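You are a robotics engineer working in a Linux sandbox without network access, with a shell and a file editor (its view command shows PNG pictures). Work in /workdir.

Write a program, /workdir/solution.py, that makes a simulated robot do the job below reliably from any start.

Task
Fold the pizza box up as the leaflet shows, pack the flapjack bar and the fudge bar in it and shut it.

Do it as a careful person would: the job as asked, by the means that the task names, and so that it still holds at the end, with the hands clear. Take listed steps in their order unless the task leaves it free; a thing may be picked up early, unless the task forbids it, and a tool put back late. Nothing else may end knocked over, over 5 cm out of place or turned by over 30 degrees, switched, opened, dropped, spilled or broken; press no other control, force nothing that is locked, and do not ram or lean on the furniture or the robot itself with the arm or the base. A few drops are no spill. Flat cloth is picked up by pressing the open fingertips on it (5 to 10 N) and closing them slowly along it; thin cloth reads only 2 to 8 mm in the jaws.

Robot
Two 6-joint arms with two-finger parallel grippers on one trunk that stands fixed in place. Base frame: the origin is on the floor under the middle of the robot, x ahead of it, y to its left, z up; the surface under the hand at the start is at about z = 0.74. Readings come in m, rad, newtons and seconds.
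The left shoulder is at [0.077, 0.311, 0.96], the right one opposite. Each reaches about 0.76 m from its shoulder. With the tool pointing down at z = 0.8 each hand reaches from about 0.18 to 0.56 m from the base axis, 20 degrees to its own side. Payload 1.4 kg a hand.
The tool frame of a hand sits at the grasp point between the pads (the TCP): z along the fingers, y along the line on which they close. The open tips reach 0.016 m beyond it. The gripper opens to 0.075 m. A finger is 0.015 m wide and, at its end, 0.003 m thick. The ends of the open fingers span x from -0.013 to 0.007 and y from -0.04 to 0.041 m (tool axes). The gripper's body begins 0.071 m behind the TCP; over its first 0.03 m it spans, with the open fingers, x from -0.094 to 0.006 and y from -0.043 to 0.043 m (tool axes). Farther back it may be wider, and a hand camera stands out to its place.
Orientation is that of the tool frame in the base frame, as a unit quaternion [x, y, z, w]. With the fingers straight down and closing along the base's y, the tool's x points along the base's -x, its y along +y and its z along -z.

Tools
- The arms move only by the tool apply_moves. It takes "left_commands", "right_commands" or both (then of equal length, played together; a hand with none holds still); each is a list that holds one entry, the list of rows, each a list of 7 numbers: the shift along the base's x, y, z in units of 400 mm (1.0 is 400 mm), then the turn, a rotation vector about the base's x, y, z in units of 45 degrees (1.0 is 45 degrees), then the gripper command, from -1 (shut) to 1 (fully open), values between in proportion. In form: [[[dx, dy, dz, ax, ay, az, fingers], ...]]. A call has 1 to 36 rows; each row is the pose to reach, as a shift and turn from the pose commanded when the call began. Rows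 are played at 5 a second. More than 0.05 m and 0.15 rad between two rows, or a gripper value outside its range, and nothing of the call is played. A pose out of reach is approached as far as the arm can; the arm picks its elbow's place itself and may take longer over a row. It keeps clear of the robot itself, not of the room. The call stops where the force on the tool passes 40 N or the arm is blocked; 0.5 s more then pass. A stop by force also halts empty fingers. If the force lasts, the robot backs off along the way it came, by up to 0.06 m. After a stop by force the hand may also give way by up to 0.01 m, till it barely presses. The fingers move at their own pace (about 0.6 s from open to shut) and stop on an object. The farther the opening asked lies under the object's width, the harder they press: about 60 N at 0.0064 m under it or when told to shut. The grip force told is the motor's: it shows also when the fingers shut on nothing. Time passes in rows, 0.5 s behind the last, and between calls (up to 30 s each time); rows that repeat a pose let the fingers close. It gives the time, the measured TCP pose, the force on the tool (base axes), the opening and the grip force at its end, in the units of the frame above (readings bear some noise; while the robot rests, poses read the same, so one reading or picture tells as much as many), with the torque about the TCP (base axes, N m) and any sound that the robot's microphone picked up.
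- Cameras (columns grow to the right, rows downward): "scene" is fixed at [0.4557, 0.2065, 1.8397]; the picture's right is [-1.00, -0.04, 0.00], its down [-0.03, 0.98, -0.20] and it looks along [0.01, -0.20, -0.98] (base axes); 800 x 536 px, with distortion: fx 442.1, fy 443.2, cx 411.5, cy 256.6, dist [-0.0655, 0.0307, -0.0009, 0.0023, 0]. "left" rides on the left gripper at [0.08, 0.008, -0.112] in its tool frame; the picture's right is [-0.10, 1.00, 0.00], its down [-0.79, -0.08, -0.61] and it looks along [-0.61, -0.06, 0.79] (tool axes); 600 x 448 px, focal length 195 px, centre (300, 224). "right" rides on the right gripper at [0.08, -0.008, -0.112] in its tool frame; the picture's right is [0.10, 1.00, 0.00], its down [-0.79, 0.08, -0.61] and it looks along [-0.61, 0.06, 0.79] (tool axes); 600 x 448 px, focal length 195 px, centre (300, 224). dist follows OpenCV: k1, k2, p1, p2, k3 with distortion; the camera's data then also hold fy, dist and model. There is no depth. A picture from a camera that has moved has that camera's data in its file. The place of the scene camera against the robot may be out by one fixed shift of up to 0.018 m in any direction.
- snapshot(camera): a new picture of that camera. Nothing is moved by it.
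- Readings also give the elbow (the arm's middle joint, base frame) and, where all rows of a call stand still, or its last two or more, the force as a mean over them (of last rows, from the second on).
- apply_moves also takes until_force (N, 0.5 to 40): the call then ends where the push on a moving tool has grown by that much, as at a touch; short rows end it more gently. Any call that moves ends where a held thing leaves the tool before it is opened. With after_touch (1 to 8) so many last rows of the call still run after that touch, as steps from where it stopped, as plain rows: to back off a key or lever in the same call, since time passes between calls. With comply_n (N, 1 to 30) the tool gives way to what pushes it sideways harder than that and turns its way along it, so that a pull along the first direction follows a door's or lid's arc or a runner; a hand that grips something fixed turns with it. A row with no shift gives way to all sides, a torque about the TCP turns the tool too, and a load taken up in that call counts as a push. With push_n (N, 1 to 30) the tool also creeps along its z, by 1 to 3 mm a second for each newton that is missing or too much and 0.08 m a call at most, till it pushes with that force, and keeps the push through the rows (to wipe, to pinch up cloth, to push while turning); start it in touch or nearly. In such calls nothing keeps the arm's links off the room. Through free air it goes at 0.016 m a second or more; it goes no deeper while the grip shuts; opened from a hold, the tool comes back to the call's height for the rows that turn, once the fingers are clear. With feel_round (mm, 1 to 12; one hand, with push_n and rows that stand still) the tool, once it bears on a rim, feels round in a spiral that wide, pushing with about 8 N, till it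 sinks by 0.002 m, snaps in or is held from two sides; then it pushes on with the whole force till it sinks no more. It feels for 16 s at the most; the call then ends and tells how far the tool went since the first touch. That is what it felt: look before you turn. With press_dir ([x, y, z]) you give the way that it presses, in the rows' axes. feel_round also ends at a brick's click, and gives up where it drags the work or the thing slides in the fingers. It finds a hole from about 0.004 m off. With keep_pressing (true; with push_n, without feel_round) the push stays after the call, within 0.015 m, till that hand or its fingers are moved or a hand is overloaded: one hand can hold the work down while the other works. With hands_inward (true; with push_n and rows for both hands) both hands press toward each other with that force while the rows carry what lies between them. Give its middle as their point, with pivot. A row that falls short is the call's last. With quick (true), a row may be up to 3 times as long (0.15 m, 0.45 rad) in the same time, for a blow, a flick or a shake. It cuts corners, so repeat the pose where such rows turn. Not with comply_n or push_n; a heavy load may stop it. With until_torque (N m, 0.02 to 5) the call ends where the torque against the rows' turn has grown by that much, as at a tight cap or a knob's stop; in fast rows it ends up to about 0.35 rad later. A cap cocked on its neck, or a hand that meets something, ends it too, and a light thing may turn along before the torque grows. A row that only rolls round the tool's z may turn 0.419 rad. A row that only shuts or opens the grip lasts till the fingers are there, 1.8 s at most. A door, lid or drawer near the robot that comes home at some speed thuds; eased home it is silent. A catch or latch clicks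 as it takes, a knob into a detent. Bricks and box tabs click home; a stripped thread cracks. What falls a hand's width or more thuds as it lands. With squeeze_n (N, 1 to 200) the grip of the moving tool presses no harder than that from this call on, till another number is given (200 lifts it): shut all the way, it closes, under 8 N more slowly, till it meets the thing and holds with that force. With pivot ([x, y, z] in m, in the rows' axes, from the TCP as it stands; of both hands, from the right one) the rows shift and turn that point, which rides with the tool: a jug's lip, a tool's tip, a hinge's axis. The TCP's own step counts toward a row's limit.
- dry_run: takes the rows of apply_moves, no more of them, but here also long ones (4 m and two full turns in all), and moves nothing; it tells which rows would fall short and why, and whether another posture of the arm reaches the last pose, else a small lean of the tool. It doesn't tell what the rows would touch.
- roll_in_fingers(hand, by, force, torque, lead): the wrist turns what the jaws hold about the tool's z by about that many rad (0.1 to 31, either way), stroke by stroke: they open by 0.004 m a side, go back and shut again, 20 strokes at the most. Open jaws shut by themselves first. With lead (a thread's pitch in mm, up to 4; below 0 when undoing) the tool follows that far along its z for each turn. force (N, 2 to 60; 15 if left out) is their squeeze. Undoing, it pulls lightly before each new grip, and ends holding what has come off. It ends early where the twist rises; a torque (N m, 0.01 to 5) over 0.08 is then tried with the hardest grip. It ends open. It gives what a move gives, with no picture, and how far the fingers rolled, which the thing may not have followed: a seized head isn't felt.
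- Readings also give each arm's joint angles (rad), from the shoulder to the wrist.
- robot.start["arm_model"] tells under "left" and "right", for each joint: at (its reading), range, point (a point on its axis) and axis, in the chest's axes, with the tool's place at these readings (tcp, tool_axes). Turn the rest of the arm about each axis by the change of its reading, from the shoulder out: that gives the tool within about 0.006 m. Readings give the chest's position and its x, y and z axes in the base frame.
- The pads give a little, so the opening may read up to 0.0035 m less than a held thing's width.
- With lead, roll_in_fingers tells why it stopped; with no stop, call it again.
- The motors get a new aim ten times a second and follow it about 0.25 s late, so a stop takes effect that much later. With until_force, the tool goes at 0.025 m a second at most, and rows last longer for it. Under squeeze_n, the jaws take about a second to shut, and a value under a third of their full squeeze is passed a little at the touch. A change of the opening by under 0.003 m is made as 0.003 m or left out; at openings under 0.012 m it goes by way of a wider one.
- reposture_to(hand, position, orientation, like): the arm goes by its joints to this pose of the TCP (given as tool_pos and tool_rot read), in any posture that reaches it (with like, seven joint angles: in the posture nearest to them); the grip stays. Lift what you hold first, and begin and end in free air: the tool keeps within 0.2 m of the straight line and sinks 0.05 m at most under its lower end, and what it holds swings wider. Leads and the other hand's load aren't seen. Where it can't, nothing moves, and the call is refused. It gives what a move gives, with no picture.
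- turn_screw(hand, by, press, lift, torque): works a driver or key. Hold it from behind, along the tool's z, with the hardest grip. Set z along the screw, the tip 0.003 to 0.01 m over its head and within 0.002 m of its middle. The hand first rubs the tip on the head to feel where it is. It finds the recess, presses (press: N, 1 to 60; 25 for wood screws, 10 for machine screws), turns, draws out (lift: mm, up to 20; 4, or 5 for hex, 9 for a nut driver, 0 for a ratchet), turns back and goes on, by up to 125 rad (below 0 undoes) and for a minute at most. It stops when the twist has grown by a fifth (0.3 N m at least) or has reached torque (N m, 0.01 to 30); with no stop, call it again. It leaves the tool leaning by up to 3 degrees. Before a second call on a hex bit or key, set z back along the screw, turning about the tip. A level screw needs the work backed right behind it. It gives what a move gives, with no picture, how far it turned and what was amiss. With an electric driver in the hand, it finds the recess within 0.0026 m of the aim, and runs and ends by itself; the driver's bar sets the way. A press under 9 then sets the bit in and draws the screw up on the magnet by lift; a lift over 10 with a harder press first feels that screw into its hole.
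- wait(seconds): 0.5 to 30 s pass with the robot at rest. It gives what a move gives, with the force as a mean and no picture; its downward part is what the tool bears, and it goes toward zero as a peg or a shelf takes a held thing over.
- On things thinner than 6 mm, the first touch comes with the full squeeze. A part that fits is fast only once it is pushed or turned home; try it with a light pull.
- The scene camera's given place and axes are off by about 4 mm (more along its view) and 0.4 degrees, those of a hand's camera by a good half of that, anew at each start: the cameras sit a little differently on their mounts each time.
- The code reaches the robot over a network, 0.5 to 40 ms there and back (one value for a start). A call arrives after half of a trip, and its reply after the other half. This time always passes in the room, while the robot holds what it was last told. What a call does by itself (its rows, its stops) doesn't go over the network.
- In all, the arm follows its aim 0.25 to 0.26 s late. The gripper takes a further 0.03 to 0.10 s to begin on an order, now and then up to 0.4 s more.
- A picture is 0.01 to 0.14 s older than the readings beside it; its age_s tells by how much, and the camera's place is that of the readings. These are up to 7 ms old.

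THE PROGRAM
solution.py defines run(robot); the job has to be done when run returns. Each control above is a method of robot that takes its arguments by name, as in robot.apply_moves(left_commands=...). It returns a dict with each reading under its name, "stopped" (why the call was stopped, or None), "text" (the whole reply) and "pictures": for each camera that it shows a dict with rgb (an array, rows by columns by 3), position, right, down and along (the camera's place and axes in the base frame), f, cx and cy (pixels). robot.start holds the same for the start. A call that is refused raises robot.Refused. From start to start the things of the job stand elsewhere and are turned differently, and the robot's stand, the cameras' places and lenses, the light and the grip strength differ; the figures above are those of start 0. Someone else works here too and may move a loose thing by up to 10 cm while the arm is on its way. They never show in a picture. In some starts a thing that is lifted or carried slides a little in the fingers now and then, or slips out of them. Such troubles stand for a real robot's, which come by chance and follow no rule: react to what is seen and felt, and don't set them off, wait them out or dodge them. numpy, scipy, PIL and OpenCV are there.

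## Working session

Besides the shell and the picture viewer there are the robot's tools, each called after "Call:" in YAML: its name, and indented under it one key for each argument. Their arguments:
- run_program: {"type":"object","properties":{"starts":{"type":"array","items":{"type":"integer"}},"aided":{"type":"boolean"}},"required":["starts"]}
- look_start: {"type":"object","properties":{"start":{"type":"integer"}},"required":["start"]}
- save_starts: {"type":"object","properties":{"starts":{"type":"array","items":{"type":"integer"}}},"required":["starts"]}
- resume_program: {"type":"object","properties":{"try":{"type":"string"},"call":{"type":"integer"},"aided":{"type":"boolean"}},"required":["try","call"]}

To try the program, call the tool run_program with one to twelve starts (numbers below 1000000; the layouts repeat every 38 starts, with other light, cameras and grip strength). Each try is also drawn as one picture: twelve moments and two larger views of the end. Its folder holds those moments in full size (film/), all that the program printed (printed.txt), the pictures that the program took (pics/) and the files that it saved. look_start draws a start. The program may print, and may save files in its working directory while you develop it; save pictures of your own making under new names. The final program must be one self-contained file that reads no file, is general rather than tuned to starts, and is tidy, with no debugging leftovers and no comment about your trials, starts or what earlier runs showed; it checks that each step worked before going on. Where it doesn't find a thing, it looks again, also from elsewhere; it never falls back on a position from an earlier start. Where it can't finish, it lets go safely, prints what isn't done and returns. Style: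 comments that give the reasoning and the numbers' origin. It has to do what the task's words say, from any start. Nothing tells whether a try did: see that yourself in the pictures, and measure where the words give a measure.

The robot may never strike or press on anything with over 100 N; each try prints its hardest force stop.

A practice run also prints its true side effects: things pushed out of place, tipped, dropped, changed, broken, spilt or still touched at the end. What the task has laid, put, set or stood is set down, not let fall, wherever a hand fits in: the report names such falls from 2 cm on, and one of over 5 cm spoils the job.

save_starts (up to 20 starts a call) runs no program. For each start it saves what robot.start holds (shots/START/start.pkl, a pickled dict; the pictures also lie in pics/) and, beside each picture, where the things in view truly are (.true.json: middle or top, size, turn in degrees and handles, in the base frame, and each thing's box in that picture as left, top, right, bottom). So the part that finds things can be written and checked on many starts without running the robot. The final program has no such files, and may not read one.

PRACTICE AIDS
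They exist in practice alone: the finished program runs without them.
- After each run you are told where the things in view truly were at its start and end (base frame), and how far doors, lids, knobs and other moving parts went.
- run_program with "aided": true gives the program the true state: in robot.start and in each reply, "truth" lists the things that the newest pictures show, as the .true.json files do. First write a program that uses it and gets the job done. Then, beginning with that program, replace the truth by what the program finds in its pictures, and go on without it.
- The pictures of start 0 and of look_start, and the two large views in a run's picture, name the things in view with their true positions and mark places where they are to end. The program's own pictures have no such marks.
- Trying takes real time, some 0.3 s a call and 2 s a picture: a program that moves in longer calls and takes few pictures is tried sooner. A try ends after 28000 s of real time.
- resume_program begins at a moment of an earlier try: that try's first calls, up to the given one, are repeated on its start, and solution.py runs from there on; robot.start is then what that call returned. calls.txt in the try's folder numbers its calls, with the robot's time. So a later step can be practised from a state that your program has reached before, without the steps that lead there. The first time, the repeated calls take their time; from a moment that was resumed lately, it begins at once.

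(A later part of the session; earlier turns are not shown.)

View /workdir/view/a.jpg

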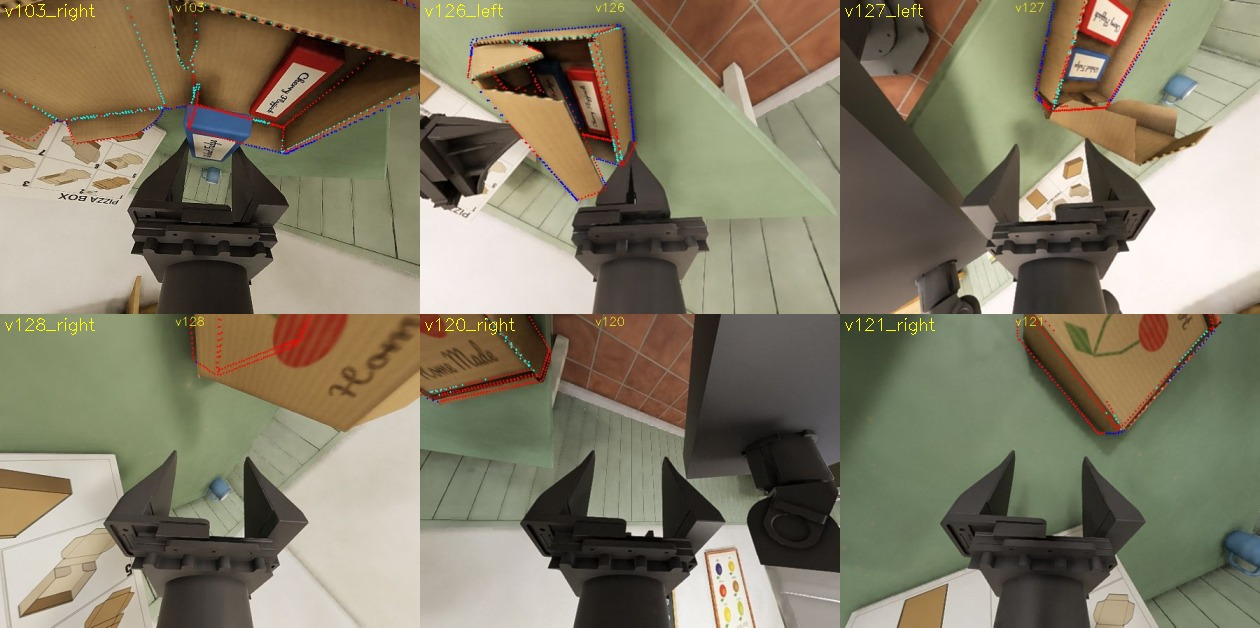

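```bash
cd /workdir && ls && wc -c src/*.py dev/dbg.py && cat src/h_lid.py
```

```text
dev
pics
runs
shots
solution.py
src
start0
view
  4073 src/a_base.py
  3035 src/b_box.py
 10132 src/c_see.py
  5933 src/c_tour.py
  4887 src/d_est.py
  4463 src/d_room.py
 11523 src/e_move.py
  6410 src/e_watch.py
 26257 src/f_fold.py
  6302 src/g_place.py
 10356 src/h_lid.py
 12518 src/i_bars.py
  4765 src/j_job.py
  6894 dev/dbg.py
117548 total
# ---------------------------------------------------------------- the back wall and the lid
def raised(total): return {'back':min(total,90),'lid':max(total-90,0)}
def wing_pose(st,total,goal,name,h,sign,reach,first,last,w=24,out=0,pull=0):
    """The jaws astride a standing wing. They close along the back crease, so the wing may pivot between the pads as the lid rises."""
    F,t=with_angles(st,{**raised(total),name:90}).frames()[name]; p=t+F@[-144.6-reach-pull,np.sign(PANELS[name][1][1])*(82+26),0]
    y=st.R[:,1]*sign; R=rot(st.R[:,1],first+(last-first)*total/goal)@np.array([cross(y,-Z),y,-Z]).T
    return Pt(p-R[:,2]*out,R,w,(-3,0,4),-F[:,0]*pull/3)
def plan_raise(b,st,goal,draws=100):
    stages=(0,goal/2,goal); cards=[Card(with_angles(st,raised(a))) for a in stages]
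    def keys(name,*how):
        return [(wing_pose(st,0,goal,name,*how,w=36,out=50),cards[0],()),*((wing_pose(st,a,goal,name,*how,w=10),c,(name,'flap')) for a,c in zip(stages,cards)),(wing_pose(st,goal*0.55,goal,name,*how,w=30,out=50),Card(with_angles(st,raised(goal*0.55))),())]
    def plan(h):
        score,(name,*how)=search(lambda name,*x:rate(b,h,keys(name,h,*x))-0.2*x[3]-0.03*x[2],['wing+','wing-'],[1,-1],(100,138),(-35,15),(-15,45),draws=2*draws)
        return score,[h,name]+how,keys(name,h,*how),((-35,40),(-55,55),0)
    return best_pair(b,st,[plan(h) for h in HANDS],draws)
def raise_lid(b,plan,goal):
    """Crease the back wall: lift the lid by a wing, keep it up, and let it back until the crease is slack."""
    _,(h,name,*how),hold=plan; take_hold(b,h,hold)
    def pose(a,**k): return wing_pose(st,a,goal,name,h,*how,**k)
    st=b.est.box(); b.travel(h,pose(0,w=36,out=50)); st=observe(b,h)
    b.outcomes=({'back':(5,45),'lid':(-5,5)},{'back':(-2,8),name:(40,100)})
    shift=follow(b,h,[pose(0,w=36,out=25)],step=14); shift=follow(b,h,[pose(0,w=30)],shift*0.8,step=10); shut=pose(0,w=0).but(shift*0.5)
    b.go(h,shut,shut,shut,shut,step=3,squeeze_n=8); rep(b,h,'grasp'); last=0
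    for a in np.linspace(0,goal,5)[1:]:
        if b.width(h)<1.2: break
        shift=follow(b,h,[pose(t,w=0,pull=4) for t in np.linspace(last,a,6)[1:]],shift*0.7,step=14,most=14); last=a; rep(b,h,'%.0f'%a)
    else: b.wait(5)
    b.go(h,*(pose(a,w=0,pull=2) for a in np.linspace(last,last*0.55,10)[1:]),step=16,again=1,carry_on=True); rep(b,h,'back')
    b.go(h,pose(last*0.55,w=26),pose(last*0.55,w=30,out=50),step=14,squeeze_n=200,again=1,carry_on=True)
    review(b,h)
def lid_pose(J,total,lean,gap=0,push=0):
    """Shut fingers behind the lid: under its front edge at first, then sliding down to its middle."""
    face=max(total,104+lean)
    tip=arc(53,min(total,90))+arc(173,total)-arc(np.interp(total,[10,40,70,115],[32,40,42,93]),face)+arc(1.3+3*np.cos(np.radians(face-90-lean)),face-90)
    return J.pose(0,(tip[0]+gap,max(tip[1],5)),lean,0,arc(push,total+90))
def overhang(st):
    """How far outside the lid the fingers must come down: beyond the flap, and beyond a back wall that leans out."""
    back,total=np.radians([st.ang['back'],min(lid_angle(st),90)])
    return 38+45*max(np.cos(np.radians(lid_angle(st)+st.ang['flap'])),0)+53*max(np.cos(back)-np.cos(total),0)
def lid_angle(st): return st.ang['back']+st.ang['lid']
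def plan_swing(b,st,h,draws=100):
    now=min(lid_angle(st),140); stages=[a for a in(70,110,130) if a>now-6]; cards=[Card(st)]+[Card(with_angles(st,raised(a))) for a in stages]
    def keys(sign,along,pitch,lean):
        J=Jaws(st,'back',h,sign,along,pitch); first=lid_pose(J,now-6,lean,gap=overhang(st))
        return [(first.but(Z*65),cards[0],()),(first,cards[0],())]+[(lid_pose(J,a,lean),c,NAMES) for a,c in zip(stages,cards[1:])]
    score,how=search(lambda *x:rate(b,h,keys(*x))-0.1*abs(x[1])-0.03*abs(x[2])-0.3*abs(x[3]+40),[1,-1],(-30,30),(-45,45),(-48,-32),draws=2*draws)
    value=min(score,plan_tuck(b,st,OTHER[h],b.bulk(h,lid_pose(Jaws(st,'back',h,*how[:3]),165,how[3])),draws//2)[0]) if score>-15 else score
    return value,[h]+how,keys(*how),RIM
def plan_shut(b,st,draws=100): return best_pair(b,st,[plan_swing(b,st,h,draws) for h in HANDS],draws)
TUCK_RISE=24
def tuck_pose(J,rise,flap,gap=0,push=0):
    """Shut fingers reach 15 mm below the flap's edge, while the lid stands `rise` degrees above level, but stay above the rim. The finger's flank is nearly upright, so its push doesn't draw the lid down."""
    edge=[-183.2,53]+arc(173,rise)+arc(45,rise-flap); up=max(edge[1]-15,59)
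    return J.pose(0,(edge[0]+4-0.18*max(edge[1]-up,0)+gap,up),-23,0,(-push,0))
def plan_tuck(b,st,h,other,draws=150):
    stages=((TUCK_RISE,st.ang['flap']),(TUCK_RISE,110),(11,101)); cards=[Card(with_angles(st,{**raised(180-e),'flap':a})) for e,a in stages]
    def score(sign,along,pitch):
        J=Jaws(st,'front',h,sign,along,pitch)
        keys=[(tuck_pose(J,*stages[0],gap=25),cards[0],())]+[(tuck_pose(J,*a),c,('flap','lid','top','inner','front')) for a,c in zip(stages,cards)]
        return rate(b,h,keys,other)-0.15*abs(along)-0.05*abs(pitch)
    return search(score,[1,-1],(-25,25),(-45,45),draws=draws)
AJAR=({'back':(35,75),'lid':(25,70),'flap':(35,75)},{'back':(84,92),'lid':(65,86),'flap':(20,100)},{'back':(5,50),'lid':(-5,20),'flap':(35,75)})
LID=('back','lid','flap')
LID_STATES=((89,92,88),(88,80,95),(88,70,60),(80,58,55),(55,48,55),(27,7,55))
def expect_lid(b,angles,sd):
    for n,a in zip(LID,angles): b.est.expect(n,a,sd)
def shut_lid(b,plan):
    """Swing the lid over with one hand, turn its flap down with the other, and press it home."""
    _,(*how,lean),hold=plan; h=how[0]; g=OTHER[h]; take_hold(b,h,hold)
    st=b.est.box(); b.travel(h,lid_pose(Jaws(st,'back',*how),min(lid_angle(st),140)-6,lean,gap=overhang(st)).but(Z*65))
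    st=observe(b,h); K=Jaws(st,'back',*how); now=min(lid_angle(st),140)-6
    def pose(a,**k): return lid_pose(K,a,lean,**k)
    b.outcomes=AJAR; b.checked=False
    shift=follow(b,h,[pose(now,gap=overhang(st))],step=14); shift=follow(b,h,[pose(now)],shift*0.7,step=10); rep(b,h,'under')
    for a in(40,70,110,130,180-TUCK_RISE):
        if a>150: b.holding.pop(g); pt=b.aim[g].but(f=(0,0,0)); b.go(g,pt,pt.but(st.R@[15,0,10]),pt.but(st.R@[60,0,40]),step=20)
        if a>now: shift=follow(b,h,[pose(t,push=1) for t in np.linspace(now,a,int((a-now)/5)+2)[1:]],shift*0.7,step=14 if a<150 else 7,most=10); now=a; rep(b,h,str(a))
    for n,a in raised(180-TUCK_RISE).items(): b.est.expect(n,a,3)
    b.doubts=()
    b.est.loosen(place=4,yaw=1.5,creases=1.5)
    try: tuck_flap(b,g,lambda a,push:pose(a,push=push).but(shift))
    except Stuck as why: log('tuck:',why)
    now=180-np.degrees(np.arcsin(np.clip((b.here(h).point(TIP)[2]-TABLE-56)/80,0,0.6)))
    b.go(h,*(pose(a) for a in np.linspace(now,100,9)[1:]),step=14); b.go(h,pose(100,gap=30).but(Z*100))
    expect_lid(b,LID_STATES[0],1); b.outcomes=()
def tuck_flap(b,g,lid):
    """While the other hand keeps the lid ajar, carry the flap's edge in over the front wall; then the lid goes down until the wall has the flap, and is pressed home."""
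    h=OTHER[g]; st=b.est.box(); value,how=plan_tuck(b,st,g,b.bulk(h,b.aim[h],lid(170,0))); log('tuck',fmt((value,how)))
    b.travel(g,tuck_pose(Jaws(st,'front',g,*how),TUCK_RISE,st.ang['flap'],gap=30))
    st=observe(b,g,steady=False); J=Jaws(st,'front',g,*how); rise=180-lid_angle(st); now=st.ang['flap']
    pt=tuck_pose(J,rise,now,gap=7); shift=settle(b,g,pt,follow(b,g,[pt],step=12)); rep(b,g,'on')
    def pose(t): return tuck_pose(J,rise,now+(0.5*rise+100-now)*t,gap=-2*t,push=0.5+2*t)
    for t in(0.5,1):
        shift=follow(b,g,[pose(k) for k in np.linspace(t-0.5,t,4)],shift*0.8,step=5,most=10); rep(b,g,str(t))
    shift=settle(b,g,pose(1),shift,most=12); rep(b,g,'set'); steps=np.linspace(rise,11,7)[1:]
    b.play({g:[tuck_pose(J,e,np.interp(e,[11,rise],[103,0.5*rise+100]),gap=-2,push=3).but(shift) for e in steps],h:[lid(180-e,2) for e in steps]},again=1); rep(b,g,'in'); rep(b,h,'in')
    b.go(h,lid(174,3),step=3); rep(b,h,'deeper')
    b.go(g,tuck_pose(J,11,101,gap=6).but(Z*3),tuck_pose(J,11,101,gap=65).but(Z*50),step=10)
    pt=lid(180,9); b.go(h,pt,pt,pt,step=3,again=1); rep(b,h,'home'); b.wait(min(6*b.tries['shut the lid'],30))
def cover(vw,evidence,corners):
    """The sum of the evidence within the outline that these panels have in the picture."""
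    mask=np.zeros(evidence.shape,np.uint8)
    for P in corners: cv2.fillConvexPoly(mask,np.round(np.clip(vw.px(P),-3000,3000)*8).astype(np.int32),1,shift=3)
    return cv2.mean(evidence,mask)[0]*cv2.countNonZero(mask)
def lid_state(st,views):
    """The state of the lid whose outline takes in most card and least table. A shut box shows few clear edges, and its shaded walls count for neither."""
    pixels=np.indices(views[0].card.shape)[::-1].reshape(2,-1).T.astype(float); found=[]
    evidence=[(vw.card-0.45)*(1-vw.grey)*(vw.room.on_table(vw.ground(pixels))>0).reshape(vw.card.shape) for vw in views]
    for angles in LID_STATES:
        F=frames({**st.ang,**dict(zip(LID,angles))}); corners=[F[n][1]+P@F[n][0][:,:2].T for n,P in zip(NAMES,POLY) if 'ear' not in n]
        def score(*shift):
            s=placed(st,place_of(st)+shift); return sum(cover(vw,e,[s.c+P@s.R.T for P in corners]) for vw,e in zip(views,evidence))
        found.append((*search(score,(-25,25),(-25,25),(-7,7),draws=120),angles))
    log('lid',[(I(f[0]),I(f[1])) for f in found]); _,shift,angles=max(found); return place_of(st)+shift,angles
def check_lid(b):
    """Card creeps back for some seconds, so the lid is left alone for a quarter of a minute. Seen at a slant from the side and from behind, a lid that has risen hides some table. Until that is known, the arms keep out of the lid's whole sweep."""
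    st=b.est.box(); views=[]; b.room.keep_out=[block(st.c-10*st.R[:,0],azimuth(st.R[:,0]),[115,88,205])]
    try:
        for h in HANDS: make_way(b,h)
        b.wait(15)
        for u,v in((0,220),(-230,0)):
            eye=st.c+st.R@[u,v,210]; h='left' if eye[1]>100 else 'right'; make_way(b,OTHER[h])
            go_to_view(b,h,st.c+st.R@[20,0,50],near=eye); views.append(b.look(h)); record(b,views[-1],None); log(I((views[-1].p-st.c)@st.R))
        make_way(b,h)
    finally: b.room.keep_out=[]
    place,angles=lid_state(st,views); b.est.locate(place,5)
    expect_lid(b,angles,1); b.checked=angles==LID_STATES[0]
    if not b.checked: b.outcomes=({n:(a-9,a+9) for n,a in zip(LID,angles)},)
```

```bash
cd /workdir && cat src/j_job.py && cat dev/dbg.py
```

```text
# ---------------------------------------------------------------- the job
# plan(body, state, draws) gives (worth, ...); do(body, plan) carries it out; a plan worth less than `good` asks for a better place; `unease` ranks the places.
Step=namedtuple('Step','name plan do good unease')
EARS,WINGS=('bear+','bear-','fear+','fear-'),('wing+','wing-')
def deed(name,do,*what): return Step(name,lambda b,st,draws:(0,),lambda b,plan:do(b,*what),0,None)
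def pinching(name,least,most,good,unease):
    return Step('pinch '+name,lambda b,st,draws:plan_pinch(b,st,name,draws),lambda b,plan:fold_flap(b,name,plan[1],least,most),good,unease)
def scooping(verb,name,unease,goal,force,seconds):
    return Step(verb+name,lambda b,st,draws:plan_scoop(b,st,name,goal,draws),lambda b,plan:scoop(b,name,plan,goal,force,seconds),6,unease)
def sweeping(verb,name,unease,goal,seconds):
    return Step(verb+name,lambda b,st,draws:plan_ear(b,st,name,goal,draws),lambda b,plan:fold_ear(b,name,plan,goal,seconds),5,unease)
def next_step(b):
    """The first thing that is still to be done. An angle that is aimed for is eased by 2 degrees with each go, down to what will just do."""
    st=b.est.box(); a=st.ang
    def lacks(step,name,aim,least): return a[name]<max(aim-2*b.tries[step+name],least)
    if not b.locked:
        for n in sorted(b.room.bars,key=lambda n:-b.room.bars[n][1]):
            if not handles(st) and n not in b.cleared and b.tries['clear away the '+n]<4: return deed('clear away the '+n,clear_bar,n)
        if not handles(st): return pinching(max(SIDES,key=lambda n:plan_pinch(b,st,n)[0]+a[n]-3*b.tries['pinch '+n]),66,145,0,FOR_TRAY)
        for n in SIDES:
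            if lacks('pinch ',n,66,55) and max(a['fear'+n[-1]],a['bear'+n[-1]])<30: return pinching(n,66,145,6,FOR_TRAY)
        for n in SIDES:
            if max(a['fear'+n[-1]],a['bear'+n[-1]])<30 and lacks('crease ',n,83,76): return scooping('crease ',n,FOR_TRAY,147,24,4)
        for n in EARS:
            if lacks('turn ',n,*((84,74) if n[0]=='b' else (76,70))): return sweeping('turn ',n,FOR_TRAY,*((160,4) if n[0]=='b' else (142,2)))
        if a['front']+bend(st,'inner')<21: return pinching('inner',21,70,3,FOR_TRAY)
        for n in SIDES:
            if not wedged(st) and lacks('true ',n,84,79): return scooping('true ',n,FOR_TRAY,102,0,1)
        return Step('roll the front',plan_roll,roll_over,6,FOR_TRAY)
    if lid_angle(st)<11:
        for n in EARS[:2]:
            if lacks('true ',n,88,82): return sweeping('true ',n,FOR_TRAY,166,4)
        for n in WINGS:
            if lacks('pinch ',n,66,55): return pinching(n,66,145,6,FOR_WINGS)
        for n in WINGS:
            if lacks('crease ',n,89,83): return scooping('crease ',n,FOR_WINGS,158,0,5)
        if lacks('pinch ','flap',48,40): return pinching('flap',48,102,6,FOR_LID)
        return Step('raise the back',lambda b,st,draws:plan_raise(b,st,80,draws),lambda b,plan:raise_lid(b,plan,80),4,FOR_LID)
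    for n in BARS:
        if n not in b.room.bars and n not in b.packed: return deed('find the '+n,seek_bar,n)
        if n not in b.packed: return deed('pack the '+n,pack_bar,n)
    if lid_angle(st)<178 or a['flap']<80: return Step('shut the lid',plan_shut,shut_lid,6,FOR_LID)
    if not b.checked: return deed('check the lid',check_lid)
def take_step(b,step):
    """Plan the step, move the box first if that gives the hands more room, and do it."""
    st=b.est.box(); plan=step.plan(b,st,100)
    if -40<plan[0]<step.good: plan=max(plan,step.plan(b,st,220),key=lambda f:f[0])
    if plan[0]<step.good and b.tries['shift for '+step.name]<2:
        log(step.name,'only %.0f'%plan[0]); b.tries['shift for '+step.name]+=1; place=find_place(b,st,step,plan[0])
        if place is not None: return shift_box(b,place)
    b.tries[step.name]+=1; told(b,step,plan)
    if plan[0]<-14: raise Stuck('there is no room for it')
    step.do(b,plan)
def do_job(b):
    """Returns what could not be done, or None."""
    survey(b); lost=False; troubles=0
    while troubles<25:
        try:
            if lost: lost=False; refind(b)
            if b.outcomes: take_stock(b)
            step=next_step(b)
            if step is None: return None
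            if b.tries[step.name]>=6: break
            take_step(b,step)
        except Stuck as why: log('STUCK',why); troubles+=1; lost=isinstance(why,Lost); come_clear(b)
    return next_step(b).name
def run(robot):
    b=Body(robot); work(b)
def work(b):
    try: left=do_job(b)
    except(Stuck,b.robot.Refused) as why: left=str(why)
    come_clear(b)
    for h in HANDS:
        with suppress(Stuck):
            if b.room: b.play({h:b.route(h,rest_pose(h))[1]},squeeze_n=200)
    print('Not done: %s, and what follows it.'%left if left else 'The box is folded, packed and shut.')
import pickle,builtins,os,time
np.set_printoptions(suppress=True,linewidth=200,precision=1)
TRUE={'front':'front wall','top':'wall top','inner':'inner wall','back':'back wall','lid':'lid','flap':'lid flap','side+':'right side','side-':'left side','fear+':'right front ear','fear-':'left front ear','bear+':'right back ear','bear-':'left back ear','wing+':'right lid wing','wing-':'left lid wing'}
_f=open('out.txt','w')
_stuck=[0]
def log(*a): _stuck[0]+=a[:1]==('STUCK',); builtins.print(*a,file=_f,flush=True)
def I(v): return ','.join('%.0f'%x for x in np.ravel(v)).replace('-0','0')
def I1(v): return ','.join('%.1f'%x for x in np.ravel(v))
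def fmt(r): return '%.0f:'%r[0]+','.join(x[0] if isinstance(x,str) else I(x) for x in r[1])
def tdict(r): return {t['name'].replace('pizza box ',''):t for t in r.get('truth',[])}
def tang(r):
    T=tdict(r); return {n:T[m]['now'] for n,m in TRUE.items() if m in T}
def truth_state(r):
    T=tdict(r)
    if 'pizza box' not in T: return None
    c=np.array(T['pizza box']['centre'])*1000; a=T['pizza box']['yaw']-90
    st=State([c[0],c[1],740],rot(Z,a),tang(r)); st.tilt=T['pizza box']['tilt']
    A=[];Bq=[]
    for n in('front','back','side+','side-'):
        if TRUE[n] in T: A.append([*PANELS[n][1],0]); Bq.append(np.array(T[TRUE[n]]['pivot'])*1000)
    if len(A)>=3 and st.tilt<1:
        A=np.array(A+[[0,0,0]]);Bq=np.array(Bq+[c]); a=A[:,0]+1j*A[:,1]; b=Bq[:,0]+1j*Bq[:,1]
        th=np.angle(((b-b.mean())*np.conj(a-a.mean())).sum()); cc=b.mean()-a.mean()*np.exp(1j*th)
        st.c[:2]=cc.real,cc.imag; st.R=turn([0,0,th])
    return st
_was={}; _shot=[None]; _cnt=[0]; _priors=[]
def tell(r): _shot[0]=r; _priors.clear()
def tstr(r):
    st=truth_state(r); out=[]
    for k,v in tang(r).items():
        if abs(v-_was.get(k,0))>=1.5: out.append('%s=%.0f'%(k,v)); _was[k]=v
    if st:
        B=np.r_[st.c[:2],azimuth(st.R[:,0])]
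        if (abs(B-_was.get('B',0))>[4,4,2]).any(): out.append('B'+I(B)); _was['B']=B
        if st.tilt: out.append('TILT%s'%st.tilt)
    return ' '.join(out)
def rep(b,h,tag='',at=None):
    st=b.est.box(); me=b.here(h); aim=b.aim[h]; at=aim.at if at is None else at
    loc=lambda p:(p-st.c)@st.R
    log('   ',tag,h[0],I(loc(me.point(at))),'e',I(loc(me.point(at))-loc(aim.point(at)) if getattr(b,'err_t',0)!=b.last['time_s'] else -b.err@st.R),'F',I(np.array(b.last[h+'_force'])@st.R),'w%.0f/%.0f'%(b.width(h),b.last[h+'_finger_force']),'|',tstr(b.last))
def draw(st,vw,sc=1):
    im=cv2.resize(vw.pic['rgb'][...,::-1],None,fx=sc,fy=sc); A=measure(st,vw,st.frames(),3)
    if A is None: return im
    E,q,n,idx,sil,ppm,d,good=A
    for qq,s,g in zip(q,sil,good): cv2.circle(im,tuple(int(x) for x in (qq+0.5)*sc),1,((255,0,0) if s else (255,255,0)) if g else (0,0,255),-1)
    return im
_STD=('stops so far','stopped in row','time_s','left_','right_','chest','right joints','left joints')
_note0=Body.note
def _note(s):
    _note0(s)
    x=[l for l in s.last['text'].split('\n') if not l.startswith(_STD)]
    if x or s.last['stopped']: log('   !!',(s.last['stopped'] or '').replace('the force on the tool passed its','').replace('; the commanded p','|')[11:62],[l.replace('hand out of reach, approached as far as the arm can','OOR')[:130] for l in x] or '')
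Body.note=_note
_see0=Belief.see
def _see(s,vw,*a,**k):
    _priors.append((s.x.copy(),s.P.copy(),a,k)); return _see0(s,vw,*a,**k)
Belief.see=_see
def record(b,vw,seen):
    _cnt[0]+=1; st=b.est.box(); T=truth_state(_shot[0]); bad=[]
    vw.p,vw.R=b.est.camera(vw.name,vw.pic,vw.tool,b.est.x)
    if T:
        d=way(place_of(T),place_of(st))
        if (abs(d)>[9,9,2]).any(): bad.append('B'+I(d))
    bad+=['%s:%.0f~%.0f'%(n,st.ang[n],b.est.doubt(n)) for n,a in tang(_shot[0]).items() if abs(st.ang[n]-a)>(4.5 if n not in('top','inner') else 12)]
    im=draw(st,vw); cv2.putText(im,'v%d'%_cnt[0],(250,16),0,0.55,(0,255,255),1); cv2.imwrite('v%03d_%s.jpg'%(_cnt[0],vw.name),im,[1,80])
    pickle.dump((vw.name,{**vw.pic,'rgb':cv2.imencode('.png',vw.pic['rgb'])[1],'grey':cv2.imencode('.png',(vw.grey*255).astype(np.uint8))[1],'edge':b.room.edge},vw.tool,[(x,P.astype(np.float32),a,k) for x,P,a,k in _priors[:3]],T and(place_of(T),T.ang)),open('v%03d.pkl'%_cnt[0],'wb'))
    log('  v%d%s'%(_cnt[0],vw.name[0]),{True:'',False:'FAIL',None:'none'}[seen],'%.2f/%d'%(getattr(vw,'share',0),getattr(vw,'count',0)),tstr(_shot[0]) if T else '~'+bstr(st),'ERR '+' '.join(bad) if bad else '')
_bel={}
def bstr(st):
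    out=[]
    for k,v in st.ang.items():
        if abs(v-_bel.get(k,0))>=2.5: out.append('%s=%.0f'%(k,v)); _bel[k]=v
    if (abs(place_of(st)-_bel.get('B',0))>[5,5,2]).any(): out.append('B'+I(place_of(st))); _bel['B']=place_of(st)
    return ' '.join(out)
_n=[0]
def told(b,step,plan):
    log('#%s'%step.name,fmt(plan) if len(plan)>1 and plan[1] else plan[0],'hold '+I(plan[2]) if len(plan)>2 and plan[2] else '','t%.0f cpu%.0f'%(b.last['time_s'],time.process_time()))
_take0=take_step
def take_step(b,step):
    if b.tries[step.name]>=5 or _stuck[0]>=7: log('GIVE UP',step.name); b.tries[step.name]=9; return
    _n[0]+=1; save(b,str(_n[0])); log('@%d %s'%(_n[0],b.last['time_s'])); _take0(b,step)
def save(b,name):
    d={k:v for k,v in b.__dict__.items() if k not in('robot','last','vw')}; est=d.pop('est'); aim=d.pop('aim'); d['room']=d['room'].__dict__
    pickle.dump((d,est.__dict__,{h:a.__dict__ for h,a in aim.items()}),open('ck_%s.pkl'%name,'wb'))
def load(robot,path):
    b=Body.__new__(Body); d,e,aim=pickle.load(open(path,'rb')); b.outcomes=(); b.checked=False; b.cleared=set(); b.__dict__.update(d); b.robot=robot; b.last=robot.start
    r=Room.__new__(Room); r.keep_out=[]; r.__dict__.update(b.room); b.room=r
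    b.est=Belief.__new__(Belief); b.est.__dict__.update(e); b.aim={}
    for h,a in aim.items(): b.aim[h]=Pt.__new__(Pt); b.aim[h].__dict__.update(a)
    return b
def resume(robot,run,n):
    'run: folder name'
    global survey
    import glob
    b=load(robot,'/workdir/runs/%s/ck_%d.pkl'%(run,n)); survey=lambda b:None; _n[0]=n-1; return b
def tbar(name):
    t=tdict(_shot[0]).get(name+' bar'); return 'true '+I([*np.array(t['centre'])*1000,t['yaw'],t.get('tilt',0)]) if t else ''
def auto(robot,*runs):
    'resume from the checkpoint whose time matches'
    import glob
    for d in sorted(sum((glob.glob('/workdir/runs/%s*'%r) for r in runs),[])):
        if not os.path.exists(d+'/out.txt') or os.path.samefile(d,'.'): continue
        m=[int(l[1:].split()[0]) for l in open(d+'/out.txt') if l[0]=='@' and abs(float(l.split()[1])-robot.start['time_s'])<0.15]
        if m: log('resumed',d,m[0]); return resume(robot,os.path.basename(d),m[0])
    raise SystemExit('no checkpoint')
def only(robot,runs,n=1,until=lambda b:False):
    'resume and do n steps'
    global next_step
    b=auto(robot,*runs); first=_n[0]; ns=next_step
    next_step=lambda b:None if _n[0]>=first+n or until(b) else ns(b)
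    work(b)
```

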